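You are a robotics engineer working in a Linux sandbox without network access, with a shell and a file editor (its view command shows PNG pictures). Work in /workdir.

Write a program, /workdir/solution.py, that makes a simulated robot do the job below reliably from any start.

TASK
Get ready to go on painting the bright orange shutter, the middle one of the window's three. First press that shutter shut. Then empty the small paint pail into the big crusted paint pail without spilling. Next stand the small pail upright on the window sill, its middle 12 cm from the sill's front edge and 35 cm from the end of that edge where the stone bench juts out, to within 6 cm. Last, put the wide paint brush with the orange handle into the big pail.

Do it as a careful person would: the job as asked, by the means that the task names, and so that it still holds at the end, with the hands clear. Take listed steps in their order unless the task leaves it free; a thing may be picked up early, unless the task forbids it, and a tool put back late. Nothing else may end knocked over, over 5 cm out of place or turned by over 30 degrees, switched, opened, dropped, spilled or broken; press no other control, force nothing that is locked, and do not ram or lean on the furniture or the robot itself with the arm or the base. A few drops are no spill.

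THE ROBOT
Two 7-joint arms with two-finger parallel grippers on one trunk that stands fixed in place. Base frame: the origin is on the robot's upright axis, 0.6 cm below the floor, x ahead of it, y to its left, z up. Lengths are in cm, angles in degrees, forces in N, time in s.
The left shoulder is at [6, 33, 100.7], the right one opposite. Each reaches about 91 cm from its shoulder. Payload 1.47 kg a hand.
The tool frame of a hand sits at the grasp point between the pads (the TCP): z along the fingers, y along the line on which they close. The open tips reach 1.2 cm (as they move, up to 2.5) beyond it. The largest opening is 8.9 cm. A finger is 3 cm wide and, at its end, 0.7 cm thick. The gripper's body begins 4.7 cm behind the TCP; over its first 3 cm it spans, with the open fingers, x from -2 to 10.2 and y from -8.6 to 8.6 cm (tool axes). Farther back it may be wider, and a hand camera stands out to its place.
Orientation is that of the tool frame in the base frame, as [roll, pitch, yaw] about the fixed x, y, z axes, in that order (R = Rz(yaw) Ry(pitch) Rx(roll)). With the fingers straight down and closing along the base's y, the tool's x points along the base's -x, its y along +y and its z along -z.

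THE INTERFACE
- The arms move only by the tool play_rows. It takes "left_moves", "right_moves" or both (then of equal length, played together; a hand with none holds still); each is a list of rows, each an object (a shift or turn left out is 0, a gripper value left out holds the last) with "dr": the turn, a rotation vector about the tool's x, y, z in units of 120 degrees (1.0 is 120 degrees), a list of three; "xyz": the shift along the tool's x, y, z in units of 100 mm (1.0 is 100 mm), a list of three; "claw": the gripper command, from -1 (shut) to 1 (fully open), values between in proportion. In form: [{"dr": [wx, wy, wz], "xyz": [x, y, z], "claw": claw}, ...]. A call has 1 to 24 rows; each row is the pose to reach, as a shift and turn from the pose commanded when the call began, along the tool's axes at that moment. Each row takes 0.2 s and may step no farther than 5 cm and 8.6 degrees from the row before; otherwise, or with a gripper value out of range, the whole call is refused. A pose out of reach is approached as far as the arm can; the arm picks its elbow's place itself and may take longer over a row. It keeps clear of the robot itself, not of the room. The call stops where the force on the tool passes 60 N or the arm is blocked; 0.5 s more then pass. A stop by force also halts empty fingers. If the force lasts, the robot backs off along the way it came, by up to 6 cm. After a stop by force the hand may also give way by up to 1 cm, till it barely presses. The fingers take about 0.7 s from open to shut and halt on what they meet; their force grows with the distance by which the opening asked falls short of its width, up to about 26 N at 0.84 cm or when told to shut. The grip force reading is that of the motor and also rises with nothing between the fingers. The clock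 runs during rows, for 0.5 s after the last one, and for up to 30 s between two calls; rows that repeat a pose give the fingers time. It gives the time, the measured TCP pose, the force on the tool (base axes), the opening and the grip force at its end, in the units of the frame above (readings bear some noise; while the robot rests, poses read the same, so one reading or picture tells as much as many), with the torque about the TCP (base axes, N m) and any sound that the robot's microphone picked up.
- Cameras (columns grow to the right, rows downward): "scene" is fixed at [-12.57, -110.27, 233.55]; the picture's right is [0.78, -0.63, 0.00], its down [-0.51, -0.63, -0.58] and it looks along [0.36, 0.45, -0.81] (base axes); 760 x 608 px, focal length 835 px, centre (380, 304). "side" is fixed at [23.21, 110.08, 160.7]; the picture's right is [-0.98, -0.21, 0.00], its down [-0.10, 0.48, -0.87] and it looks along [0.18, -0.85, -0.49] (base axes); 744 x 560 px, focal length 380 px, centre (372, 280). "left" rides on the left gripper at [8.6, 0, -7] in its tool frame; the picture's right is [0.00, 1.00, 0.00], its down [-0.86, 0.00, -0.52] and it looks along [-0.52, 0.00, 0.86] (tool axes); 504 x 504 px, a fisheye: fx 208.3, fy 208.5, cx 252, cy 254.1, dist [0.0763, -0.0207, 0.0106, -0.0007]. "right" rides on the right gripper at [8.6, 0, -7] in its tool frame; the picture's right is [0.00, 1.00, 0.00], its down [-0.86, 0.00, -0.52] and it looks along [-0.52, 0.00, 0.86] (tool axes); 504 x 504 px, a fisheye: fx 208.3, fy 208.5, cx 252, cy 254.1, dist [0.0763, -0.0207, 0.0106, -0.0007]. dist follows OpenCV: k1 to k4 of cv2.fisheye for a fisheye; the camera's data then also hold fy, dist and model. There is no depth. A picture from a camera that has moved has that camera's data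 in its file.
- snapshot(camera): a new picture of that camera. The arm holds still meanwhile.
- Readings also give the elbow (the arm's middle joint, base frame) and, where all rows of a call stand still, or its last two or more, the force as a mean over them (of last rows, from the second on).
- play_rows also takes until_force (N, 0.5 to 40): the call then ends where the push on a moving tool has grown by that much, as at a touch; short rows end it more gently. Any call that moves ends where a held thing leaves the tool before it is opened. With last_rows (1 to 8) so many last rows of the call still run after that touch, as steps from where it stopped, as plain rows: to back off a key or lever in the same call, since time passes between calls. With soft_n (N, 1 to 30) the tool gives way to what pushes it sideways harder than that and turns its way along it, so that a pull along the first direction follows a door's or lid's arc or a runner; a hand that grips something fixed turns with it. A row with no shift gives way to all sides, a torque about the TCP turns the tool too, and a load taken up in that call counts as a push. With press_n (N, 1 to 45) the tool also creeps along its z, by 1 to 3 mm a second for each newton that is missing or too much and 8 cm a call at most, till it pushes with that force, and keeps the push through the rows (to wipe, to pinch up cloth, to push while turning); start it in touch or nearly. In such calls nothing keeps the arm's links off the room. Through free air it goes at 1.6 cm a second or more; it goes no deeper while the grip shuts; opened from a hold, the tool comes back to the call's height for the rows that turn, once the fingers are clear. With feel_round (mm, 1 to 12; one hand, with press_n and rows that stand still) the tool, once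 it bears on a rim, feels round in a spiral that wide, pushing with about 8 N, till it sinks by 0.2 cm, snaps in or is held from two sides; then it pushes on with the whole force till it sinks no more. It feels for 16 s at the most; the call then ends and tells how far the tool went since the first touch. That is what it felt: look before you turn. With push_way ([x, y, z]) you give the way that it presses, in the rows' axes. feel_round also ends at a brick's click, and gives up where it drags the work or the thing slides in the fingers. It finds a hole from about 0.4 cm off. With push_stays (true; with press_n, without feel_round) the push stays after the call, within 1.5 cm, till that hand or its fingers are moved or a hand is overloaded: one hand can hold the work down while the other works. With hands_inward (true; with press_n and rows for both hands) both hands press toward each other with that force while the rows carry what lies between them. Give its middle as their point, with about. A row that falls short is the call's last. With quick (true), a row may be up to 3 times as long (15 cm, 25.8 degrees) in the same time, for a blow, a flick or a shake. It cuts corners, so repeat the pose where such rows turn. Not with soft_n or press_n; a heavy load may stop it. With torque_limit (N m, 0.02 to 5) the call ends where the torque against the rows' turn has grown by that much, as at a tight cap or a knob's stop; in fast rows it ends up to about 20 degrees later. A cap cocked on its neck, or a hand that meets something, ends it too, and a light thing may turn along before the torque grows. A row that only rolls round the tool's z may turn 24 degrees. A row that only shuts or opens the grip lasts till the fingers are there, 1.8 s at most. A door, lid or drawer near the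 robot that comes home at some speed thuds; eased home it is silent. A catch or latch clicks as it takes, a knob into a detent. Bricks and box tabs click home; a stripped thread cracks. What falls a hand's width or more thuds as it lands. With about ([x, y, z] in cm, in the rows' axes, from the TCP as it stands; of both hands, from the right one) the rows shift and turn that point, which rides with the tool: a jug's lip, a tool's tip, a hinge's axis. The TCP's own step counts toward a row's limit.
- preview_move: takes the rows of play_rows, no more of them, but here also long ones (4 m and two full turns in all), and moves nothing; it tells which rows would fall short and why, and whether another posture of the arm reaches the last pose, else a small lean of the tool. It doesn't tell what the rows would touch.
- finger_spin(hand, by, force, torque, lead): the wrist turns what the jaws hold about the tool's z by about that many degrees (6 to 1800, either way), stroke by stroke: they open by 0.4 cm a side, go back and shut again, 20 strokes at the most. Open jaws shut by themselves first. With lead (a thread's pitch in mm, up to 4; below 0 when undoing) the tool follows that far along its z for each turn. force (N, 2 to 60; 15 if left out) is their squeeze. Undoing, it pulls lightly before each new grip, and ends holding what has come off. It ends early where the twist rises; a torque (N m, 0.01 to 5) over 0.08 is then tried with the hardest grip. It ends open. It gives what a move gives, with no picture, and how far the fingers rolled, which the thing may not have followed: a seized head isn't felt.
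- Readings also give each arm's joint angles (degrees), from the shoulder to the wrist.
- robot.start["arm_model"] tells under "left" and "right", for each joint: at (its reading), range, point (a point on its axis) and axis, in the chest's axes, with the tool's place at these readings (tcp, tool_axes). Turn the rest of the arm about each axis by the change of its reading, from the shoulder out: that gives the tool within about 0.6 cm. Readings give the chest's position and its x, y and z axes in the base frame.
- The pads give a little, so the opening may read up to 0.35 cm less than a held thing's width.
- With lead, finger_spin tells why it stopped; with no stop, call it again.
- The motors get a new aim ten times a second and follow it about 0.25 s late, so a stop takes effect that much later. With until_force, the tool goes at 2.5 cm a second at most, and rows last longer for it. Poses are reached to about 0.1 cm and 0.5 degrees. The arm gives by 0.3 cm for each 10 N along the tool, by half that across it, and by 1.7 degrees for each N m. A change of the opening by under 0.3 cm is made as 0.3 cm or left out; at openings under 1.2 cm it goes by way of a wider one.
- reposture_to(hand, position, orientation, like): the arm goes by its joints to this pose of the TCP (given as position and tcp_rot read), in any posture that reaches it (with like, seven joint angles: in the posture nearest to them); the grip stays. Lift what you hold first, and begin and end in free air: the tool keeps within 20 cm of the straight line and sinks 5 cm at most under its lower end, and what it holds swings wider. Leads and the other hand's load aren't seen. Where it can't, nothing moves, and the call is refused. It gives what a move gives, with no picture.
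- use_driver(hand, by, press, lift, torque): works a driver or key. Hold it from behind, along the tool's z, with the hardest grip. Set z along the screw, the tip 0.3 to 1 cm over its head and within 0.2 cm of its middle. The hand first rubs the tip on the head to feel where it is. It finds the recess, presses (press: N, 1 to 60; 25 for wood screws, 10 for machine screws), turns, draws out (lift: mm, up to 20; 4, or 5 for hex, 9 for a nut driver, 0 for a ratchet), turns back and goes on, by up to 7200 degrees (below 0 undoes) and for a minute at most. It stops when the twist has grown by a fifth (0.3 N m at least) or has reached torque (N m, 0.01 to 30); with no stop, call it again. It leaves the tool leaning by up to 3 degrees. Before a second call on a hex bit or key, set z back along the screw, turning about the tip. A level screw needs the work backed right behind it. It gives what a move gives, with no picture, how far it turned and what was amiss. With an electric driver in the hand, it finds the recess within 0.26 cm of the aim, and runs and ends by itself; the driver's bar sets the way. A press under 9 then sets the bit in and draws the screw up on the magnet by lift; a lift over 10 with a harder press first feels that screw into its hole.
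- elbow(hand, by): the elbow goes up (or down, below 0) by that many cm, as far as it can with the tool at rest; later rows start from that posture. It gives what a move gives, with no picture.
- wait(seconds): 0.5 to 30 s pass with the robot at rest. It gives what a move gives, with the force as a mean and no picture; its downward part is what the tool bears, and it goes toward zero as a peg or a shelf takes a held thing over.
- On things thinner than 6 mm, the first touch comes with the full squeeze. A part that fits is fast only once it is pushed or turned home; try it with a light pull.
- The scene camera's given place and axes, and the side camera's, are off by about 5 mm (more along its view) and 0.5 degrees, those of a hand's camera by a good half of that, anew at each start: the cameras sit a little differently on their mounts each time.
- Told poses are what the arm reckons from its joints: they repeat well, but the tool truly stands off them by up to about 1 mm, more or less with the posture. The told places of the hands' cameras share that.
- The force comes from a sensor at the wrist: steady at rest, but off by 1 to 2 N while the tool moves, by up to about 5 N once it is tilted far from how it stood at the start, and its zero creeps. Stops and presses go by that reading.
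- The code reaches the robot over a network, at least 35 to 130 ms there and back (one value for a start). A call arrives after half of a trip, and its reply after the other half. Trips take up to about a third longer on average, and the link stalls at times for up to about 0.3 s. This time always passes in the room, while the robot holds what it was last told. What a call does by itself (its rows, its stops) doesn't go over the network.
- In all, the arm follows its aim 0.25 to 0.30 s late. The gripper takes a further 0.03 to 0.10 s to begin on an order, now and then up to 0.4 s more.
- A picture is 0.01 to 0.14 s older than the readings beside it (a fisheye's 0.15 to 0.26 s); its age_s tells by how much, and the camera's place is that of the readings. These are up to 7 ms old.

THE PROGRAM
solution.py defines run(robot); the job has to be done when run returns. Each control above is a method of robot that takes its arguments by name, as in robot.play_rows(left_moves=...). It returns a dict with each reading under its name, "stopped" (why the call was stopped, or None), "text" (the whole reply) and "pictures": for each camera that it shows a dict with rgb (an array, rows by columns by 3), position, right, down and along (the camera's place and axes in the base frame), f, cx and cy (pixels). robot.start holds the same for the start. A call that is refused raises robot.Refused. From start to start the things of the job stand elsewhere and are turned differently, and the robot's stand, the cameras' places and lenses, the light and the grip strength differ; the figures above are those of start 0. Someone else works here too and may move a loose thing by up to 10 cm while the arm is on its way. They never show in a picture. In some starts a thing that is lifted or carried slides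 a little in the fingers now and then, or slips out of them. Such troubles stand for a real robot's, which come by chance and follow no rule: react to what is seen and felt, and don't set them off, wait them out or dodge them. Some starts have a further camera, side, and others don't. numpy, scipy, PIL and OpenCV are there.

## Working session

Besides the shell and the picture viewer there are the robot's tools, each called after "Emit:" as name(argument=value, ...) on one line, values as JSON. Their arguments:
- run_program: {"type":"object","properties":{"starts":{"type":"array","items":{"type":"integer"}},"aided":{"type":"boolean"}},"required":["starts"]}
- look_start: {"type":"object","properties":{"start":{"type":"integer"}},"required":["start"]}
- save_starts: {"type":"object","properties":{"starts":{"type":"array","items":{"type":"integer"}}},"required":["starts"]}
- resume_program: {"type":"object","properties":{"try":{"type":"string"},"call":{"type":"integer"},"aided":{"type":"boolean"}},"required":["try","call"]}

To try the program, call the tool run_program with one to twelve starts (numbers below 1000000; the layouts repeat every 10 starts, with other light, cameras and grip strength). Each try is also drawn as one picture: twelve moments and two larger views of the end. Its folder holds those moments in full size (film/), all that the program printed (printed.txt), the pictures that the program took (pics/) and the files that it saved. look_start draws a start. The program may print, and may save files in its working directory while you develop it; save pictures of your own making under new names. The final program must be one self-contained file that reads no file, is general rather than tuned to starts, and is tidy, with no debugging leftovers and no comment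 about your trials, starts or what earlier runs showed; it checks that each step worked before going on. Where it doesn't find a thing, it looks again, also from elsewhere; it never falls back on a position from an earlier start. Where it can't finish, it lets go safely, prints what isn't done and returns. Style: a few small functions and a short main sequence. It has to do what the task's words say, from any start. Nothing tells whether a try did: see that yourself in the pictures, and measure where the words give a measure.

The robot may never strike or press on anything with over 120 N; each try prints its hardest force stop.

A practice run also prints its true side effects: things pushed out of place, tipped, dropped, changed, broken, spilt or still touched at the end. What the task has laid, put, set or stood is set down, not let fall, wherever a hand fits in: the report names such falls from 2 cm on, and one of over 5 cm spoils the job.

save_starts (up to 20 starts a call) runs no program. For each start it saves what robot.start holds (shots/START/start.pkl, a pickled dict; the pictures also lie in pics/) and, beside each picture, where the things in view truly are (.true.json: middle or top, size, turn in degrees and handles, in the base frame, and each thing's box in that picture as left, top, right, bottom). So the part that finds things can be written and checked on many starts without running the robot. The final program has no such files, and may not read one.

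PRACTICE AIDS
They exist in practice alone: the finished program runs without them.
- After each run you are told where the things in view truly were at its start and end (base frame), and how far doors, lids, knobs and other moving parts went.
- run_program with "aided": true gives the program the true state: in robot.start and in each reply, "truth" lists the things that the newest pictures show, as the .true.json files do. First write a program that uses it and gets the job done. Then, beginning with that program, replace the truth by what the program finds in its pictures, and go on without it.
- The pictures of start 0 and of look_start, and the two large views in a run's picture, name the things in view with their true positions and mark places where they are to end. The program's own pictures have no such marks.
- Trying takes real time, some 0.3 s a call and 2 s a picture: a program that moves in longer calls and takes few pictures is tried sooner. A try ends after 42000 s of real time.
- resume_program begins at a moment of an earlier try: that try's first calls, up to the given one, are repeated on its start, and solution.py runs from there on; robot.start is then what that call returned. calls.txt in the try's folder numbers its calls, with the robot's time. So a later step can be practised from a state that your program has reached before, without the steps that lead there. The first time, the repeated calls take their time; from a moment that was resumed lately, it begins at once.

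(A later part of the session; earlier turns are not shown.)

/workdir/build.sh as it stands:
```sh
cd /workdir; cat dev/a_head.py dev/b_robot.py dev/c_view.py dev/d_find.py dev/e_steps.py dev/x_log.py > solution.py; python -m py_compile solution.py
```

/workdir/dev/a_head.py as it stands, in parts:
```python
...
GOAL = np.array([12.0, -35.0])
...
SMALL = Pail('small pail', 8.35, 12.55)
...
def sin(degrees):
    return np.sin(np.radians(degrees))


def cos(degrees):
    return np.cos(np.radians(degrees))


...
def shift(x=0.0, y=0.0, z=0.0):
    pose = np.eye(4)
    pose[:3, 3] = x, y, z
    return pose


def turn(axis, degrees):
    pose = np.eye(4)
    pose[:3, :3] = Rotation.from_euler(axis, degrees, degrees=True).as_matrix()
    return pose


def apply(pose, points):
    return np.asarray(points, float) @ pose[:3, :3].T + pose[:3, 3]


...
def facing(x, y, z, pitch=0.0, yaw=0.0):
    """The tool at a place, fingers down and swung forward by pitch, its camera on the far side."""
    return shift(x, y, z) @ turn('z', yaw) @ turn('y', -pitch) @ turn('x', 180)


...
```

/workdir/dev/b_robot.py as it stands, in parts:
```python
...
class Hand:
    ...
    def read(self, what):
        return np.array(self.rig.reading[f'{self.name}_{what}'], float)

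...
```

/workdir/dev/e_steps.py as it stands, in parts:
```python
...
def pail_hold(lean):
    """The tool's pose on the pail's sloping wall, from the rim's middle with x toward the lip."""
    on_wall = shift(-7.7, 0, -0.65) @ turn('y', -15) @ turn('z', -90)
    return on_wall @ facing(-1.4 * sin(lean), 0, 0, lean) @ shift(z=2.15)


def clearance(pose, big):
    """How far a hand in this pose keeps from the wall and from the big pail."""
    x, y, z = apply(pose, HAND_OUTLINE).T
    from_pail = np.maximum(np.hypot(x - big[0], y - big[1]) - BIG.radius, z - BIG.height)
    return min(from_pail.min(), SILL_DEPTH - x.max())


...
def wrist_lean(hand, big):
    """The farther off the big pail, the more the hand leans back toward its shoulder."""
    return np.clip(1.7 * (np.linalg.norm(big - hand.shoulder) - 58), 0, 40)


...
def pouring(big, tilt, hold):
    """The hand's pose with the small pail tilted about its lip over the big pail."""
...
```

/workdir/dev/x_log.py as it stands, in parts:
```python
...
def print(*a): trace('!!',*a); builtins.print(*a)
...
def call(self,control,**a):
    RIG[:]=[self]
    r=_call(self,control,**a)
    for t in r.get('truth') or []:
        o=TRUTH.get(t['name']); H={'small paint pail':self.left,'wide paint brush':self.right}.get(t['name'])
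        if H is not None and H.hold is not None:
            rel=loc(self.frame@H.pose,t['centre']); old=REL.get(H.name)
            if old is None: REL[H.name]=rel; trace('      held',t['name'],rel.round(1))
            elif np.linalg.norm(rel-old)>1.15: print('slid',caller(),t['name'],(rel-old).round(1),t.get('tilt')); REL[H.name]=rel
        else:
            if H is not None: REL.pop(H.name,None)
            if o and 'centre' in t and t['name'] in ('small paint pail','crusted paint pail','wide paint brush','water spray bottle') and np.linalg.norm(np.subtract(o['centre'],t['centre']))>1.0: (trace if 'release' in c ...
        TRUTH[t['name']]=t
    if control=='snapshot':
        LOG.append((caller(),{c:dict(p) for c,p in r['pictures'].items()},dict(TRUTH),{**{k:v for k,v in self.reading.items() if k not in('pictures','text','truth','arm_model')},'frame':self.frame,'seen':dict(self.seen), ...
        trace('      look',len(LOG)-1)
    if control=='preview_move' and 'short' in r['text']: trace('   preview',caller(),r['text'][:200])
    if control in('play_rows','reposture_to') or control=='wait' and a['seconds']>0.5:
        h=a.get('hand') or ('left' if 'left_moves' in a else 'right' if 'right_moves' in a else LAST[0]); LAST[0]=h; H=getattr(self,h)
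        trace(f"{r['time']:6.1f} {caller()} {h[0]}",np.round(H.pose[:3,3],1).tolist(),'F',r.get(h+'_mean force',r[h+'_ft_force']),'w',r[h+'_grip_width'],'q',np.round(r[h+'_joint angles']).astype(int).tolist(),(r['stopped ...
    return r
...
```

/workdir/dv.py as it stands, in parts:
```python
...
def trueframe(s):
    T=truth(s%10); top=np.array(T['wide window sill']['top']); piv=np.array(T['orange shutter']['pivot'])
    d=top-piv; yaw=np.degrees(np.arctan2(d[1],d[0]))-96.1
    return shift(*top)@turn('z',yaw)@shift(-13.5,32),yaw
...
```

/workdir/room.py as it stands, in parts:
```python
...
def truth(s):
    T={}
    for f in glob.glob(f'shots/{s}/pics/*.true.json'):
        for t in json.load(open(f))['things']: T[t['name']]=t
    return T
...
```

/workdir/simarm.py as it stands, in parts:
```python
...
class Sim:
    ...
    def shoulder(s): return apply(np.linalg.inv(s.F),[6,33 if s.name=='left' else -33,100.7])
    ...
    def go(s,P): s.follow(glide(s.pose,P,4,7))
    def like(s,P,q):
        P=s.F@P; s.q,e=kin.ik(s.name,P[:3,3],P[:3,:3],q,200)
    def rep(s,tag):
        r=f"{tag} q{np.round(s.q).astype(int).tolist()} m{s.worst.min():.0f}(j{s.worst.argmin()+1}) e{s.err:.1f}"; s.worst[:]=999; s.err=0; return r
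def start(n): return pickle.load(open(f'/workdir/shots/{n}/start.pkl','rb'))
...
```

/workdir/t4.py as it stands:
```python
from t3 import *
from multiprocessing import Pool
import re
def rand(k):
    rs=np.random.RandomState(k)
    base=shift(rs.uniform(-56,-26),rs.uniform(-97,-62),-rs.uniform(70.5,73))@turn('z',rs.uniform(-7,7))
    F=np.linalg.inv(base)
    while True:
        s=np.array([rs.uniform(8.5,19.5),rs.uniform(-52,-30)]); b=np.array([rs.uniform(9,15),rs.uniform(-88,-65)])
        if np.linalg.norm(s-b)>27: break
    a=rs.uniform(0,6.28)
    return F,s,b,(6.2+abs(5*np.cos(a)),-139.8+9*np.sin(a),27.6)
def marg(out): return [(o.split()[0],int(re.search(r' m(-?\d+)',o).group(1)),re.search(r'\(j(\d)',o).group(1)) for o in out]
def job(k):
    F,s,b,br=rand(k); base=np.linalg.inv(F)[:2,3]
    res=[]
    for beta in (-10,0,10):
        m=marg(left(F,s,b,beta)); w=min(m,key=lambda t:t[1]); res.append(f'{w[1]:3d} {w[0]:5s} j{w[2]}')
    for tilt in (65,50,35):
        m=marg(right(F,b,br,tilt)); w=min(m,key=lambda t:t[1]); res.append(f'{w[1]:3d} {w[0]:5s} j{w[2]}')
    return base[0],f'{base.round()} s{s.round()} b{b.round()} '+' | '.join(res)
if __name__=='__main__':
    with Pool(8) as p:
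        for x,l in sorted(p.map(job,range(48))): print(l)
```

```bash
cd /workdir && cat runs/013_start50/trace.txt | cut -c1-190
```

```text
   1.0 survey/survey/unfold_arms r [18.0, -68.8, 122.9] F [0.1, -0.6, 0.0] w 8.88 q [-49, -12, -18, 85, -4, 106, 112]  
   4.4 survey/survey/unfold_arms l [31.0, 33.0, 116.0] F [-0.1, -0.2, -0.2] w 8.88 q [0, -49, 0, 126, 0, 92, 0]  
   8.7 survey/survey/unfold_arms r [20.0, -58.0, 116.0] F [0.7, 0.1, 0.1] w 8.88 q [-57, -42, -12, 124, 11, 90, -66]  
  10.2 survey/survey/grip l [31.0, 33.0, 116.0] F [0.1, 0.07, -0.13] w 0.0 q [0, -49, 0, 126, 0, 92, 0]  
  12.2 survey/survey/seek_frame l [33.0, 50.0, 116.0] F [0.1, -0.1, -0.2] w 0.0 q [-2, -43, -21, 122, -9, 84, -20]  
      look 0
  15.2 survey/survey/seek_frame l [32.8, 29.9, 116.0] F [0.2, -0.1, 0.0] w 0.0 q [0, -50, 4, 128, 2, 86, 4]  
      look 1
  18.1 survey/survey/seek_frame l [33.0, 9.9, 116.0] F [0.3, -0.3, 0.2] w 0.0 q [2, -38, 29, 117, 10, 83, 27]  
      look 2
      note big pail 1.01
  23.0 survey/survey/seek_frame l [-10.0, 50.2, 37.0] F [0.0, -0.1, -0.3] w 0.0 q [-7, -22, -11, 120, 0, 67, -18]  
      look 3
  26.1 survey/survey/seek_frame l [-10.0, 30.0, 37.0] F [0.4, -0.2, -0.3] w 0.0 q [0, -25, 9, 123, 1, 67, 8]  
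      look 4
  29.1 survey/survey/seek_frame l [-10.0, 9.9, 37.1] F [-0.1, 0.1, -0.5] w 0.0 q [6, -9, 29, 107, -5, 68, 37]  
      look 5
      note big pail 1.02
      note sill 0.5 0.74
  32.7 survey/survey/seek_big_pail l [3.0, -49.6, 38.0] F [0.0, -0.5, -0.2] w 0.0 q [5, -25, 15, 124, 1, 58, 15]  
      look 6
      note big pail 1.0
      seen big pail err [1.2 0.4]
      look 7
      note big pail 1.0
      note small pail 1.13
      seen small pail err [0.8 0.4]
!! frame err [1.1 0.2 0.4] -0.1
  37.1 shut_shutter/seek_shutter r [-0.0, -133.4, 36.0] F [0.5, -0.8, 0.2] w 8.88 q [-46, -24, -11, 133, 37, 50, -72]  
      look 8
      note shutter 0.32 -162.37 13.0 27.3
  39.7 shut_shutter/seek_shutter r [-0.0, -144.4, 36.0] F [0.5, 0.2, 0.0] w 8.88 q [-46, -6, -21, 114, 42, 57, -82]  
      look 9
      note shutter 0.36 -164.37 13.0 27.9
  42.7 shut_shutter r [13.0, -142.4, 38.1] F [0.2, -0.1, 0.0] w 0.0 q [-39, 2, -18, 115, 86, 48, -108]  
  49.3 shut_shutter/<genexpr>/meets r [24.9, -142.3, 38.1] F [-1.5, 0.1, 0.0] w 0.0 q [-34, 17, -14, 96, 90, 42, -102] stopped in row 12 (right hand): the force on the tool changed by as muc
  51.3 shut_shutter r [13.0, -142.4, 37.9] F [0.5, -0.8, 0.1] w 8.84 q [-38, 2, -18, 115, 86, 48, -108]  
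  52.9 shut_shutter/seek_shutter r [-0.0, -146.4, 36.0] F [-0.1, 0.0, 0.0] w 8.84 q [-44, -2, -24, 110, 44, 59, -83]  
      look 10
      note shutter 0.35 -162.37 1.0 27.9
  55.7 empty_pail/take_pail/seek_small_pail l [4.9, -38.3, 30.0] F [-0.1, -0.2, 0.0] w 0.0 q [1, -18, 4, 130, 2, 54, 0]  
      look 11
      note big pail 0.67
      note small pail 1.19
      seen small pail err [0.7 0.3]
  60.8 empty_pail/take_pail/watch_big_pail/seek_big_pail r [3.7, -100.4, 38.0] F [0.2, -0.1, 0.1] w 8.84 q [-23, -34, 2, 134, 42, 71, -83]  
      look 12
      note big pail 1.16
      seen big pail err [-0.1 -0.2]
  64.3 empty_pail/take_pail l [9.3, -47.4, 19.5] F [0.2, -0.3, -0.3] w 4.6 q [6, 4, 16, 122, -21, 51, 15]  
  65.4 empty_pail/take_pail/load l [9.3, -47.5, 19.5] F [0.06, -0.29, -0.01] w 4.6 q [6, 4, 16, 122, -21, 51, 15]  
      look 13
      note small pail 0.88
  73.7 empty_pail/take_pail/meets l [11.1, -45.7, 9.8] F [0.0, 0.0, -0.3] w 4.6 q [6, 16, 13, 124, -31, 37, 21]  
  75.1 empty_pail/take_pail/grip l [11.0, -45.7, 9.7] F [-2.06, 0.27, 0.01] w 1.44 q [5, 16, 13, 124, -30, 37, 20]  
      held small paint pail [-0.7 -5.7  5.8]
  76.5 empty_pail/take_pail l [11.0, -45.7, 11.2] F [0.4, -0.1, -8.4] w 1.36 q [5, 14, 13, 124, -29, 39, 19]  
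      look 14
  78.8 empty_pail/take_pail/load l [11.1, -45.8, 11.2] F [0.1, -0.11, -8.34] w 1.36 q [5, 14, 13, 124, -29, 39, 19]  
  81.8 empty_pail l [11.0, -45.9, 30.4] F [0.0, 0.0, -8.3] w 1.32 q [5, 1, 15, 108, -17, 66, 6]  
  83.4 empty_pail/watch_big_pail/seek_big_pail r [2.6, -100.8, 38.0] F [0.2, -0.5, 0.0] w 8.84 q [-24, -36, 1, 136, 41, 72, -84]  
      look 15
      note big pail 1.04
      seen big pail err [-0.  -0.4]
  90.4 empty_pail l [10.7, -73.9, 30.4] F [-0.1, -0.2, -8.2] w 1.32 q [34, 36, 22, 59, -28, 93, 41]  
      look 16
      note big pail 0.82
      seen big pail err [-0.5 -0.3]
  92.5 empty_pail l [10.5, -73.9, 30.4] F [0.0, 0.0, -8.2] w 1.32 q [34, 35, 22, 60, -28, 93, 42]  
      look 17
  99.9 empty_pail/tilt_pail l [9.5, -81.8, 35.7] F [0.2, -0.3, -8.3] w 1.36 q [24, 30, 31, 65, -8, 74, 40]  
 106.1 empty_pail/tilt_pail l [9.8, -80.1, 36.8] F [-0.2, -0.3, -7.4] w 1.44 q [-4, 19, 47, 93, 30, 48, 15]  
 111.7 empty_pail/tilt_pail l [10.5, -73.7, 34.4] F [0.0, -0.3, -1.6] w 1.44 q [-29, 22, 60, 109, 71, 52, -27]  
 117.8 empty_pail/tilt_pail l [11.3, -66.0, 33.7] F [-0.2, -0.3, -1.3] w 1.44 q [-40, 39, 60, 113, 83, 72, -46]  
 121.4 empty_pail/load l [11.3, -66.0, 33.7] F [-0.16, -0.11, -1.39] w 1.44 q [-40, 39, 60, 113, 83, 72, -46]  
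!! slid empty_pail/tilt_pail small paint pail [ 0.1 -0.8 -1.1] 1
 127.3 empty_pail/tilt_pail l [10.3, -75.5, 31.6] F [0.4, 0.0, -1.0] w 1.16 q [32, 35, 25, 58, -26, 91, 42]  
 128.4 empty_pail/tilt_pail l [10.5, -73.8, 30.4] F [0.0, -0.4, -1.3] w 1.16 q [34, 35, 23, 60, -28, 93, 42]  
 129.5 empty_pail/load l [10.5, -73.9, 30.4] F [0.0, -0.26, -1.34] w 1.16 q [34, 35, 23, 60, -28, 93, 42]  
      look 18
      note big pail 0.86
      seen big pail err [-0.5 -0.3]
 136.3 stand_pail/set_pail_down l [10.4, -41.9, 14.9] F [0.0, -0.2, -1.2] w 1.2 q [3, 8, 11, 126, -24, 41, 11]  
 137.1 stand_pail/set_pail_down l [10.2, -42.0, 14.3] F [0.1, -0.3, -1.4] w 1.2 q [4, 8, 11, 127, -25, 41, 12]  
 138.2 stand_pail/set_pail_down/load l [10.2, -42.0, 14.3] F [-0.02, -0.29, -1.29] w 1.2 q [4, 8, 11, 127, -25, 41, 12]  
 142.5 stand_pail/set_pail_down/meets l [10.3, -42.0, 9.4] F [-0.1, 0.2, -0.1] w 1.16 q [4, 14, 9, 128, -30, 34, 17] stopped in row 18 (left hand): the force on the tool changed by as much a
 143.9 stand_pail/set_pail_down/release/grip l [10.3, -42.0, 9.4] F [0.07, -0.06, -0.12] w 4.56 q [4, 14, 9, 128, -30, 34, 17]  
 145.7 stand_pail/set_pail_down l [8.5, -44.2, 19.0] F [0.0, -0.1, 0.0] w 4.56 q [5, 1, 12, 126, -21, 48, 11]  
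 147.2 stand_pail/seek_small_pail l [4.1, -34.9, 29.9] F [0.3, -0.6, -0.1] w 4.56 q [0, -20, 0, 131, 2, 54, -6]  
      look 19
      note big pail 0.57
      note small pail 1.19
      seen small pail err [0.6 0.3]
      look 20
      note big pail 1.12
      seen big pail err [-0.2 -0.4]
 152.8 put_brush/take_brush/seek_brush r [4.9, -144.5, 28.1] F [-0.3, -0.4, 0.5] w 8.84 q [-43, 8, -15, 106, 24, 56, -65]  
      look 21
      note brush 0.87 0.92
      seen brush err [0.2 0.1]
 157.0 put_brush/take_brush r [2.7, -141.7, 13.0] F [-0.1, 0.2, -0.1] w 5.44 q [-61, 27, -11, 112, 67, 72, -136]  
      look 22
 159.4 put_brush/take_brush r [5.7, -140.1, 5.5] F [-0.2, -0.1, 0.1] w 5.44 q [-60, 36, -8, 111, 73, 66, -143]  
      look 23
 163.8 put_brush/take_brush/meets r [5.7, -140.2, 2.1] F [-0.1, -0.9, 0.6] w 5.44 q [-60, 41, -7, 109, 75, 65, -146] stopped in row 14 (right hand): the force on the tool changed by as much 
 164.7 put_brush/take_brush r [5.7, -140.1, 2.2] F [0.4, -0.5, 0.0] w 5.44 q [-60, 41, -7, 109, 75, 65, -146]  
 166.0 put_brush/take_brush/grip r [5.6, -140.1, 2.3] F [0.1, -0.29, 0.36] w 1.96 q [-60, 41, -7, 109, 74, 65, -146]  
      held wide paint brush [-1.5  0.   1.1]
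 167.2 put_brush/take_brush r [5.7, -140.1, 6.3] F [0.0, 0.1, -0.8] w 1.96 q [-59, 35, -8, 111, 72, 66, -142]  
      look 24
 171.2 put_brush r [9.3, -139.1, 32.3] F [0.5, -0.2, -0.6] w 1.96 q [-38, 13, -14, 90, 19, 75, -80]  
 176.1 put_brush/seek_big_pail r [10.6, -73.2, 32.1] F [0.0, -0.1, -1.2] w 1.96 q [-1, 0, 29, 108, 6, 58, -21]  
      look 25
      note big pail 0.87
      seen big pail err [-0.   0.3]
 178.2 put_brush r [11.1, -72.3, 32.1] F [0.4, -0.2, -0.7] w 1.96 q [0, 2, 29, 106, 4, 57, -18]  
 184.4 put_brush/meets r [11.0, -72.3, 23.0] F [0.3, 0.1, -0.5] w 1.96 q [0, 6, 29, 117, 2, 43, -18]  
      look 26
      note big pail 0.8
 193.0 put_brush/meets r [11.0, -72.2, 10.9] F [0.3, -0.5, 0.5] w 1.96 q [1, 19, 28, 124, -9, 25, -11] stopped in row 22 (right hand): the force on the tool changed by as much as was asked; 
 194.2 put_brush/release/grip r [11.0, -72.3, 10.9] F [0.04, -0.38, 0.1] w 4.2 q [1, 19, 28, 124, -9, 25, -11]  
 195.9 put_brush r [10.6, -72.8, 17.0] F [0.2, -0.2, -0.1] w 4.2 q [-2, 11, 32, 122, -2, 34, -16]  
 197.3 put_brush r [10.5, -72.9, 31.0] F [0.3, -0.2, -0.2] w 4.2 q [-4, 1, 32, 109, 5, 56, -19]  
 198.8 put_brush/grip r [10.6, -72.8, 31.0] F [0.06, -0.19, -0.12] w 8.88 q [-4, 1, 32, 109, 5, 56, -19]  
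      look 27
      note handle 0.93
!! All done.
```

```bash
cd /workdir && cat simarm.py kin.py | head -90; echo ----; cat t5.py | head -50
```

```text
from dv import *
import kin
class Sim:
    def __init__(s,name,start,F):
        s.name=name; s.q=np.array(start[name+'_joint angles'],float); s.F=F; s.rg=np.array(kin.M[name]['range']); s.worst=np.full(7,999.); s.err=0
    @property
    def pose(s):
        x,R,_,_=kin.fk(s.name,s.q); P=np.eye(4); P[:3,:3]=R; P[:3,3]=x; return np.linalg.inv(s.F)@P
    @property
    def shoulder(s): return apply(np.linalg.inv(s.F),[6,33 if s.name=='left' else -33,100.7])
    def follow(s,poses):
        for P in poses:
            P=s.F@P; s.q,e=kin.ik(s.name,P[:3,3],P[:3,:3],s.q,25); s.err=max(s.err,e)
            s.worst=np.minimum(s.worst,np.minimum(s.q-s.rg[:,0],s.rg[:,1]-s.q))
    def go(s,P): s.follow(glide(s.pose,P,4,7))
    def like(s,P,q):
        P=s.F@P; s.q,e=kin.ik(s.name,P[:3,3],P[:3,:3],q,200)
    def rep(s,tag):
        r=f"{tag} q{np.round(s.q).astype(int).tolist()} m{s.worst.min():.0f}(j{s.worst.argmin()+1}) e{s.err:.1f}"; s.worst[:]=999; s.err=0; return r
def start(n): return pickle.load(open(f'/workdir/shots/{n}/start.pkl','rb'))
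if __name__=='__main__':
    F,yaw=trueframe(3); R=Sim('right',start(3),F)
    R.go(np.linalg.inv(F)@shift(-6)@F@R.pose); R.go(pointing(-8,R.shoulder[1]-25,36,25)); print(R.rep('sh0')); R.go(pointing(-3.8,-132.7,31.9,25)); print(R.rep('real [68, -116, -33, 125, -85, 126, -176]'))
    F,yaw=trueframe(1); R=Sim('right',start(1),F)
    R.go(np.linalg.inv(F)@shift(-6)@F@R.pose); R.go(pointing(-8,R.shoulder[1]-25,36,25)); print(R.rep('real [-22, -14, -10, 119, 14, 56, 139]')); R.go(pointing(2,-143.3,26,25)); print(R.rep('real [-24, 15, -12, 102, 26, 46, 127]'))
    R.go(pointing(11,-133.5,30,45));print(R.rep('real [-18, 11, -3, 109, 47, 24, 119]')); R.go(pointing(25.8,-133.5,30,45));print(R.rep('real [-12, 39, -8, 70, 35, 32, 138]'))
    L=Sim('left',start(1),F); L.go(pointing(9.2,-42,28,5)); print(L.rep('real [121, -74, -68, 90, -76, 106, -141]'))
import pickle, numpy as np
from scipy.spatial.transform import Rotation as Rot
M=pickle.load(open('/workdir/shots/0/start.pkl','rb'))['arm_model']
CH=np.array([0,0,100.7])
def rod(a,t):
    K=np.array([[0,-a[2],a[1]],[a[2],0,-a[0]],[-a[1],a[0],0]]); return np.eye(3)+np.sin(t)*K+(1-np.cos(t))*K@K
def fk(h,q):
    m=M[h]; R=np.eye(3); t=np.zeros(3); P=[];A=[]
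    for i in range(7):
        a=np.array(m['axis'][i]); a=a/np.linalg.norm(a); p=np.array(m['point'][i])
        P.append(R@p+t+CH); A.append(R@a)
        Ri=rod(a,np.radians(q[i]-m['at'][i])); t=R@(p-Ri@p)+t; R=R@Ri
    return R@np.array(m['tcp'])+t+CH, R@np.array(m['tool_axes']).T, np.array(P), np.array(A)
def ik(h,p,Rg,q0,it=60):
    q=np.array(q0,float); rg=np.array(M[h]['range'])
    for _ in range(it):
        x,R,P,A=fk(h,q)
        e=np.r_[p-x,20*Rot.from_matrix(Rg@R.T).as_rotvec()]
        if np.linalg.norm(e)<0.02: break
        J=np.vstack([np.cross(A,x-P).T,20*A.T])
        n=np.linalg.norm(e); 
        if n>5: e=e*5/n
        dq=J.T@np.linalg.solve(J@J.T+1.0*np.eye(6),e)
        q=np.clip(q+np.degrees(dq),rg[:,0]+2,rg[:,1]-2)
    x,R,P,A=fk(h,q)
    return q,np.linalg.norm(np.r_[p-x,20*Rot.from_matrix(Rg@R.T).as_rotvec()])
----
from t4 import *
def job(k):
    F,s,b,br=rand(k); base=np.linalg.inv(F)[:2,3]; sh=Sim('left',start(0),F).shoulder[:2]
    res=[]; d=np.linalg.norm(b-sh)
    if d<52: return d,''
    for beta,phi in ((10,80),(20,70),(30,60),(40,50)):
        m=marg(left(F,s,b,beta,65,phi)); w=min(m,key=lambda t:t[1]); res.append(f'{w[1]:3d} {w[0]:5s} j{w[2]}')
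    return d,f'd{d:.0f} ds{np.linalg.norm(s-sh):.0f} {sh.round()} s{s.round()} b{b.round()} '+' | '.join(res)
if __name__=='__main__':
    with Pool(2) as p:
        for x,l in sorted(p.map(job,range(48))):
            if l: print(l)
```

```bash
cd /workdir && cat > t7.py <<'EOF'
from simarm import *
exec(open('dev/e_steps.py').read())
from multiprocessing import Pool
def job(k):
    rng=np.random.default_rng(k); n=k%10; F,_=trueframe(n); T=truth(n); Fi=np.linalg.inv(F)
    s=apply(Fi,T['small paint pail']['centre'])[:2]; b=apply(Fi,T['crusted paint pail']['centre'])[:2]
    s0,b0=s.copy(),b.copy()
    while True:
        a=rng.uniform(0,360); d=rng.uniform(5,10)*np.array([cos(a),sin(a)])
        s,b=(s0+d,b0) if k//10%2==0 else (s0,b0+d)
        if 5<s[0]<19.5 and 7<b[0]<15 and np.linalg.norm(s-b)>22: break
    L=Sim('left',start(n),F); L.like(Fi@facing(31,33,116,10),[0,-40,0,120,0,90,0]); L.go(facing(s[0]-8,s[1],30,15)); L.rep('')
    class H: shoulder=L.shoulder[:2]
    lean=wrist_lean(H,b); hold=pail_hold(lean); out=[]
    for tag,place in (('take',s),('goal',GOAL)):
        hs=(75, 60, 90, 45, 105, 30, 120, 15, 135, 0, -15)
        P=[(h,shift(*place,SMALL.height)@turn('z',h)@hold) for h in hs]
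        P.sort(key=lambda p:-min(clearance(p[1],b),2.5)); h,p=P[0]
        L.go(shift(z=20)@p); L.go(p); m=L.worst.min(); j=L.worst.argmin()+1; e=L.err; L.rep('')
        out.append((tag,h,round(clearance(p,b),1),int(m),int(j),round(e,1)))
        if tag=='take':
            L.go(shift(z=20)@p)
            for t in list(range(0,121,10))+[90,60,30,0]: L.go(pouring(b,t,hold))
            out.append(('pour',int(L.worst.min()),int(L.worst.argmin()+1),round(L.err,1))); L.rep('')
    return n,s.round(),b.round(),round(lean),out
if __name__=='__main__':
    with Pool(2) as p:
        R=p.map(job,range(160))
    for n,s,b,lean,o in R:
        if o[0][1] not in(75,60,90) or o[2][1] not in (75,60,90) or max(o[0][-1],o[1][-1],o[2][-1])>0.3 or min(o[0][2],o[2][2])<2: print(n,s,b,lean,' '.join(' '.join(str(x) for x in t) for t in o))
EOF
python t7.py
```

```text
Still running in the background as job /tmp/bash_jobs.1000/e3bf575c7d70 (pid 3715).
```

```bash
cd /workdir && kill -- -$(cat /tmp/bash_jobs.1000/e3bf575c7d70/pid); sed -i 's/if 5<s\[0\]<19.5 and 7<b\[0\]<15 and/if 5<s[0]<max(19.5,s0[0]+.1) and 7<b[0]<max(15,b0[0]+.1) and/' t7.py && OMP_NUM_THREADS=1 timeout 500 python t7.py
```

```text
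0 [  9. -43.] [ 14. -71.] 6 take 30 3.3 30 4 0.0 pour 31 4 0.0 goal 75 7.4 51 4 0.0
6 [ 17. -45.] [ 15. -73.] 0 take 15 2.8 15 4 0.0 pour 16 4 0.0 goal 75 7.8 24 4 0.0
9 [ 12. -47.] [ 15. -71.] 4 take 0 4.3 21 4 0.0 pour 22 4 0.0 goal 75 8.1 40 4 0.0
2 [ 19. -46.] [ 15. -69.] 0 take -15 3.4 34 4 0.0 pour 35 4 0.0 goal 75 6.1 43 4 0.0
8 [ 13. -39.] [ 10. -66.] 0 take 0 4.0 17 4 0.0 pour 19 4 0.0 goal 60 3.7 22 4 0.0
9 [ 19. -42.] [ 14. -66.] 0 take -15 3.5 31 4 0.0 pour 32 4 0.0 goal 75 2.7 43 4 0.0
1 [ 16. -45.] [ 15. -73.] 18 take 30 2.7 55 4 0.0 pour 56 4 0.0 goal 75 9.6 57 4 0.0
3 [ 15. -51.] [ 12. -79.] 13 take 15 4.9 36 4 0.0 pour 16 2 0.0 goal 75 9.1 42 4 0.0
5 [ 19. -54.] [ 14. -79.] 7 take 0 3.1 37 4 0.0 pour 37 4 0.0 goal 75 8.5 36 4 0.0
8 [ 19. -47.] [ 11. -71.] 0 take -15 3.5 22 4 0.0 pour 24 4 0.0 goal 75 7.5 27 4 0.0
9 [ 13. -43.] [ 15. -71.] 4 take 30 3.3 27 4 0.0 pour 28 4 0.0 goal 75 8.1 40 4 0.0
0 [ 13. -39.] [ 14. -63.] 1 take 0 3.7 34 4 0.0 pour 35 4 0.0 goal 30 2.9 35 4 0.0
2 [ 19. -46.] [  8. -70.] 0 take -15 3.9 34 4 0.0 pour 35 4 0.0 goal 75 6.5 43 4 0.0
4 [ 13. -45.] [ 13. -73.] 0 take 15 4.0 15 4 0.0 pour 17 4 0.0 goal 75 7.8 31 4 0.0
5 [ 18. -44.] [ 10. -73.] 0 take 15 3.2 34 4 0.0 pour 35 4 0.0 goal 75 7.8 42 4 0.0
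7 [ 19. -44.] [  7. -89.] 12 take 60 4.7 49 4 0.0 pour 2 4 75.8 goal 75 8.9 2 2 46.4
9 [ 19. -42.] [  8. -71.] 0 take 45 3.7 48 4 0.0 pour 45 4 0.0 goal 75 7.4 43 4 0.0
0 [ 12. -47.] [ 14. -71.] 6 take 0 3.2 33 4 0.0 pour 34 4 0.0 goal 75 7.4 50 4 0.0
6 [ 13. -48.] [ 15. -73.] 0 take 0 3.8 8 4 0.0 pour 9 4 0.0 goal 75 7.8 24 4 0.0
7 [ 18. -53.] [ 10. -81.] 4 take 15 2.8 43 4 0.0 pour 44 4 0.0 goal 75 8.2 43 4 0.0
0 [ 13. -39.] [ 14. -62.] 0 take 0 2.7 34 4 0.0 pour 35 4 0.0 goal 15 4.1 32 4 0.0
3 [ 18. -43.] [  7. -71.] 0 take 0 4.7 40 4 0.0 pour 41 4 0.0 goal 75 7.2 53 4 0.0
4 [ 13. -45.] [ 14. -74.] 0 take 30 2.5 15 4 0.0 pour 16 4 0.0 goal 75 7.8 31 4 0.0
8 [ 13. -39.] [  7. -63.] 0 take -15 2.6 21 4 0.0 pour 23 4 0.0 goal 0 4.6 21 4 0.0
2 [ 12. -51.] [ 12. -75.] 2 take -15 5.2 24 4 0.0 pour 25 4 0.0 goal 75 8.0 41 4 0.0
6 [ 17. -49.] [ 15. -73.] 0 take -15 4.5 14 4 0.0 pour 16 4 0.0 goal 75 7.8 24 4 0.0
8 [  9. -47.] [ 11. -71.] 0 take 0 3.9 5 4 0.0 pour 7 4 0.0 goal 75 7.5 27 4 0.0
9 [ 12. -46.] [ 15. -71.] 4 take 15 3.0 24 4 0.0 pour 25 4 0.0 goal 75 8.1 40 4 0.0
0 [ 13. -39.] [  7. -65.] 0 take 0 3.0 34 4 0.0 pour 35 4 0.0 goal 15 4.5 32 4 0.0
1 [ 14. -37.] [ 15. -65.] 12 take 30 2.8 54 4 0.0 pour 55 4 0.0 goal 75 2.9 62 4 0.0
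3 [ 18. -43.] [ 11. -70.] 1 take 0 3.3 39 4 0.0 pour 40 4 0.0 goal 75 5.7 52 4 0.0
9 [ 19. -42.] [  8. -70.] 0 take 45 2.6 48 4 0.0 pour 47 4 0.0 goal 75 6.3 43 4 0.0
0 [ 13. -44.] [ 14. -71.] 6 take 15 3.6 34 4 0.0 pour 35 4 0.0 goal 75 7.4 50 4 0.0
4 [ 12. -55.] [ 13. -82.] 0 take 15 3.0 7 4 0.0 pour 9 4 0.0 goal 75 7.8 31 4 0.0
6 [ 14. -46.] [ 15. -73.] 0 take 15 2.7 10 4 0.0 pour 12 4 0.0 goal 75 7.8 24 4 0.0
9 [ 11. -46.] [ 15. -71.] 4 take 15 3.2 22 4 0.0 pour 24 4 0.0 goal 75 8.1 40 4 0.0
0 [ 13. -39.] [  8. -65.] 0 take 0 2.9 34 4 0.0 pour 35 4 0.0 goal 15 4.4 32 4 0.0
1 [ 14. -37.] [ 13. -63.] 9 take 15 2.8 55 4 0.0 pour 56 4 0.0 goal 30 2.9 50 4 0.0
4 [ 13. -45.] [ 13. -73.] 0 take 15 3.4 15 4 0.0 pour 17 4 0.0 goal 75 7.8 31 4 0.0
7 [ 19. -44.] [ 13. -73.] 1 take 15 3.4 40 4 0.0 pour 41 4 0.0 goal 75 7.9 46 4 0.0
8 [ 13. -39.] [ 10. -66.] 0 take 0 4.2 17 4 0.0 pour 19 4 0.0 goal 60 3.9 22 4 0.0
0 [ 17. -46.] [ 14. -71.] 6 take 0 2.8 43 4 0.0 pour 44 4 0.0 goal 75 7.4 50 4 0.0
1 [ 16. -45.] [ 15. -73.] 18 take 30 2.7 55 4 0.0 pour 56 4 0.0 goal 75 9.6 57 4 0.0
2 [ 16. -52.] [ 12. -75.] 2 take -15 2.5 32 4 0.0 pour 33 4 0.0 goal 75 8.0 41 4 0.0
4 [ 17. -53.] [ 13. -82.] 0 take 15 3.7 18 4 0.0 pour 19 4 0.0 goal 75 7.8 31 4 0.0
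5 [ 12. -52.] [ 14. -79.] 7 take 30 2.5 30 4 0.0 pour 15 2 0.0 goal 75 8.5 36 4 0.0
6 [ 14. -45.] [ 15. -73.] 0 take 15 3.6 10 4 0.0 pour 11 4 0.0 goal 75 7.8 24 4 0.0
8 [ 18. -46.] [ 11. -71.] 0 take 0 2.6 19 4 0.0 pour 21 4 0.0 goal 75 7.5 27 4 0.0
9 [ 10. -44.] [ 15. -71.] 4 take 30 3.1 25 4 0.0 pour 26 4 0.0 goal 75 8.1 40 4 0.0
6 [  9. -45.] [ 12. -67.] 0 take 0 2.9 2 4 0.0 pour 4 4 0.0 goal 75 3.7 24 4 0.0
8 [ 13. -39.] [ 10. -65.] 0 take 0 3.4 17 4 0.0 pour 19 4 0.0 goal 60 3.1 22 4 0.0
0 [ 16. -43.] [ 14. -71.] 6 take 15 3.5 41 4 0.0 pour 42 4 0.0 goal 75 7.4 50 4 0.0
4 [ 15. -54.] [ 13. -82.] 0 take 15 3.0 13 4 0.0 pour 14 4 0.0 goal 75 7.8 31 4 0.0
6 [ 19. -44.] [ 15. -73.] 0 take 15 3.3 18 4 0.0 pour 19 4 0.0 goal 75 7.8 24 4 0.0
8 [  9. -45.] [ 11. -71.] 0 take 135 2.6 28 4 0.0 pour 41 4 0.0 goal 75 7.5 27 4 0.0
4 [ 13. -45.] [ 10. -73.] 0 take 15 2.9 15 4 0.0 pour 17 4 0.0 goal 75 7.8 31 4 0.0
6 [  9. -45.] [  9. -74.] 0 take 15 4.7 2 4 0.6 pour 3 4 0.0 goal 75 7.8 24 4 0.0
9 [ 19. -42.] [  8. -67.] 0 take -15 4.3 31 4 0.0 pour 32 4 0.0 goal 75 3.3 43 4 0.0
0 [  9. -46.] [ 14. -71.] 6 take 15 3.3 28 4 0.0 pour 29 4 0.0 goal 75 7.4 51 4 0.0
1 [ 13. -47.] [ 15. -73.] 18 take 15 4.0 52 4 0.0 pour 52 4 0.0 goal 75 9.6 57 4 0.0
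6 [ 14. -48.] [ 15. -73.] 0 take 0 3.4 8 4 0.0 pour 10 4 0.0 goal 75 7.8 24 4 0.0
8 [  8. -45.] [ 11. -71.] 0 take 15 3.2 2 4 0.0 pour 4 4 0.0 goal 75 7.5 27 4 0.0
2 [ 19. -46.] [ 14. -69.] 0 take -15 2.4 34 4 0.0 pour 35 4 0.0 goal 75 5.2 42 4 0.0
5 [ 18. -44.] [ 11. -71.] 0 take 0 3.5 31 4 0.0 pour 32 4 0.0 goal 75 6.9 41 4 0.0
6 [  9. -45.] [  9. -68.] 0 take -15 4.8 6 4 0.0 pour 7 4 0.0 goal 75 4.1 24 4 0.0
7 [ 19. -44.] [  9. -71.] 0 take 0 4.3 38 4 0.0 pour 39 4 0.0 goal 75 7.5 47 4 0.0
9 [ 19. -42.] [ 11. -66.] 0 take -15 3.3 31 4 0.0 pour 32 4 0.0 goal 60 3.9 36 4 0.0
```

```bash
cd /workdir && cat > t8.py <<'EOF'
from simarm import *
exec(open('dev/e_steps.py').read())
from multiprocessing import Pool
def job(a):
    n,dy,dx=a
    F,_=trueframe(n); T=truth(n); Fi=np.linalg.inv(F)
    s=apply(Fi,T['small paint pail']['centre'])[:2]; b=apply(Fi,T['crusted paint pail']['centre'])[:2]+[0,dy]
    if dx: b[0]=dx
    out=[]
    for lean in (None,10,20,30,40):
        L=Sim('left',start(n),F); L.like(Fi@facing(31,33,116,10),[0,-40,0,120,0,90,0]); L.go(facing(s[0]-8,s[1],30,15))
        class H: shoulder=L.shoulder[:2]
        if lean is None: lean=wrist_lean(H,b)
        hold=pail_hold(lean); p=shift(*s,SMALL.height)@turn('z',75)@hold
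        L.go(p); L.go(shift(z=20)@p); L.rep('')
        for t in list(range(0,121,10)): L.go(pouring(b,t,hold))
        out.append(f'{lean:2.0f}: {L.worst.min():3.0f} j{L.worst.argmin()+1} e{L.err:4.1f}')
    return f'{n} sh{L.shoulder[:2].round()} b{b.round()} d{np.linalg.norm(b-L.shoulder[:2]):.0f} '+' | '.join(out)
if __name__=='__main__':
    with Pool(2) as p:
        for l in p.map(job,[(n,dy,dx) for n in range(10) for dy,dx in ((0,0),(-10,0),(-8,7))]): print(l)
EOF
OMP_NUM_THREADS=1 timeout 550 python t8.py
```

```text
0 sh[-38. -37.] b[ 14. -71.] d62  6:  64 j4 e 0.0 | 10:  67 j4 e 0.0 | 20:  58 j4 e 0.0 | 30:  48 j4 e 0.0 | 40:  40 j4 e 0.0
0 sh[-38. -37.] b[ 14. -81.] d68 16:  21 j2 e 0.0 | 10:   2 j2 e148.1 | 20:  21 j2 e 0.0 | 30:  23 j2 e 0.0 | 40:  28 j2 e 0.0
0 sh[-38. -37.] b[  7. -79.] d61  5:  47 j2 e 0.0 | 10:  40 j2 e 0.0 | 20:  31 j2 e 0.0 | 30:  47 j4 e 0.0 | 40:  39 j4 e 0.0
1 sh[-47. -43.] b[ 15. -73.] d68 18:  74 j4 e 0.0 | 10:  50 j4 e 0.0 | 20:  74 j4 e 0.0 | 30:  64 j4 e 0.0 | 40:  55 j4 e 0.0
1 sh[-47. -43.] b[ 15. -83.] d73 26:  62 j2 e 0.0 | 10:   2 j2 e126.6 | 20:  49 j4 e 0.0 | 30:  63 j2 e 0.0 | 40:  55 j4 e 0.0
1 sh[-47. -43.] b[  7. -81.] d66 13:  57 j4 e 0.0 | 10:  44 j4 e 0.0 | 20:  73 j4 e 0.0 | 30:  62 j4 e 0.0 | 40:  54 j4 e 0.0
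2 sh[-31. -35.] b[ 12. -75.] d59  2:  57 j4 e 0.0 | 10:  55 j4 e 0.0 | 20:  57 j4 e 0.0 | 30:  53 j4 e 0.0 | 40:  44 j4 e 0.0
2 sh[-31. -35.] b[ 12. -85.] d66 14:   9 j2 e 0.0 | 10:   2 j2 e118.4 | 20:   9 j2 e 0.0 | 30:  10 j2 e 0.0 | 40:  11 j2 e 0.0
2 sh[-31. -35.] b[  7. -83.] d61  5:  12 j2 e 0.0 | 10:  11 j2 e 0.0 | 20:  11 j2 e 0.0 | 30:  12 j2 e 0.0 | 40:  15 j2 e 0.0
3 sh[-36. -34.] b[ 12. -79.] d66 13:  15 j2 e 0.0 | 10:   2 j4 e65.6 | 20:  15 j2 e 0.0 | 30:  17 j2 e 0.0 | 40:  23 j2 e 0.0
3 sh[-36. -34.] b[ 12. -89.] d73 26:   8 j2 e 0.0 | 10:   8 j4 e31.1 | 20:   2 j2 e85.2 | 30:   9 j2 e 0.0 | 40:  12 j2 e 0.0
3 sh[-36. -34.] b[  7. -87.] d68 18:   2 j4 e77.0 | 10:   6 j4 e 6.0 | 20:   7 j2 e 0.0 | 30:   9 j2 e 0.0 | 40:  11 j2 e 0.0
4 sh[-25. -62.] b[ 13. -82.] d43  0:  44 j4 e 0.0 | 10:  36 j4 e 0.0 | 20:  28 j4 e 0.0 | 30:  19 j4 e 0.0 | 40:  12 j4 e 0.0
4 sh[-25. -62.] b[ 13. -92.] d48  0:  43 j4 e 0.0 | 10:  36 j4 e 0.0 | 20:  28 j4 e 0.0 | 30:  20 j4 e 0.0 | 40:  12 j4 e 0.0
4 sh[-25. -62.] b[  7. -90.] d42  0:  32 j4 e 0.0 | 10:  27 j4 e 0.0 | 20:  27 j4 e 0.0 | 30:  18 j4 e 0.0 | 40:  10 j4 e 0.0
5 sh[-31. -37.] b[ 14. -79.] d62  7:  31 j2 e 0.0 | 10:  27 j2 e 0.0 | 20:  22 j2 e 0.0 | 30:  28 j2 e 0.0 | 40:  40 j4 e 0.0
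5 sh[-31. -37.] b[ 14. -89.] d69 19:   7 j2 e 0.0 | 10:   2 j1 e86.2 | 20:   7 j2 e 0.0 | 30:   7 j2 e 0.0 | 40:   7 j2 e 0.0
5 sh[-31. -37.] b[  7. -87.] d63  9:   9 j2 e 0.0 | 10:   9 j2 e 0.0 | 20:   9 j2 e 0.0 | 30:   9 j2 e 0.0 | 40:   9 j2 e 0.0
6 sh[-24. -49.] b[ 15. -73.] d45  0:  41 j4 e 0.0 | 10:  34 j4 e 0.0 | 20:  26 j4 e 0.0 | 30:  18 j4 e 0.0 | 40:  11 j4 e 0.0
6 sh[-24. -49.] b[ 15. -83.] d51  0:  41 j4 e 0.0 | 10:  34 j4 e 0.0 | 20:  26 j4 e 0.0 | 30:  18 j4 e 0.0 | 40:  11 j4 e 0.0
6 sh[-24. -49.] b[  7. -81.] d44  0:  30 j4 e 0.0 | 10:  26 j4 e 0.0 | 20:  25 j4 e 0.0 | 30:  17 j4 e 0.0 | 40:  10 j4 e 0.0
7 sh[-34. -39.] b[ 10. -81.] d61  4:  50 j4 e 0.0 | 10:  56 j4 e 0.0 | 20:  58 j4 e 0.0 | 30:  53 j4 e 0.0 | 40:  45 j4 e 0.0
7 sh[-34. -39.] b[ 10. -91.] d68 17:   2 j2 e126.1 | 10:   2 j1 e106.0 | 20:  13 j2 e 0.0 | 30:  14 j2 e 0.0 | 40:  17 j2 e 0.0
7 sh[-34. -39.] b[  7. -89.] d65 11:   2 j4 e78.4 | 10:   2 j1 e117.6 | 20:  14 j2 e 0.0 | 30:  15 j2 e 0.0 | 40:  19 j2 e 0.0
8 sh[-25. -54.] b[ 11. -71.] d40  0:  41 j4 e 0.0 | 10:  36 j4 e 0.0 | 20:  28 j4 e 0.0 | 30:  20 j4 e 0.0 | 40:  12 j4 e 0.0
8 sh[-25. -54.] b[ 11. -81.] d45  0:  39 j4 e 0.0 | 10:  35 j4 e 0.0 | 20:  29 j4 e 0.0 | 30:  20 j4 e 0.0 | 40:  12 j4 e 0.0
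8 sh[-25. -54.] b[  7. -79.] d41  0:  32 j4 e 0.0 | 10:  28 j4 e 0.0 | 20:  28 j4 e 0.0 | 30:  19 j4 e 0.0 | 40:  10 j4 e 0.0
9 sh[-30. -31.] b[ 15. -71.] d60  4:  53 j4 e 0.0 | 10:  49 j2 e 0.0 | 20:  43 j2 e 0.0 | 30:  51 j4 e 0.0 | 40:  42 j4 e 0.0
9 sh[-30. -31.] b[ 15. -81.] d67 16:   8 j2 e 0.0 | 10:   2 j1 e116.4 | 20:   8 j2 e 0.0 | 30:   8 j2 e 0.0 | 40:   9 j2 e 0.0
9 sh[-30. -31.] b[  7. -79.] d61  4:  11 j2 e 0.0 | 10:  11 j2 e 0.0 | 20:  11 j2 e 0.0 | 30:  11 j2 e 0.0 | 40:  12 j2 e 0.0
```

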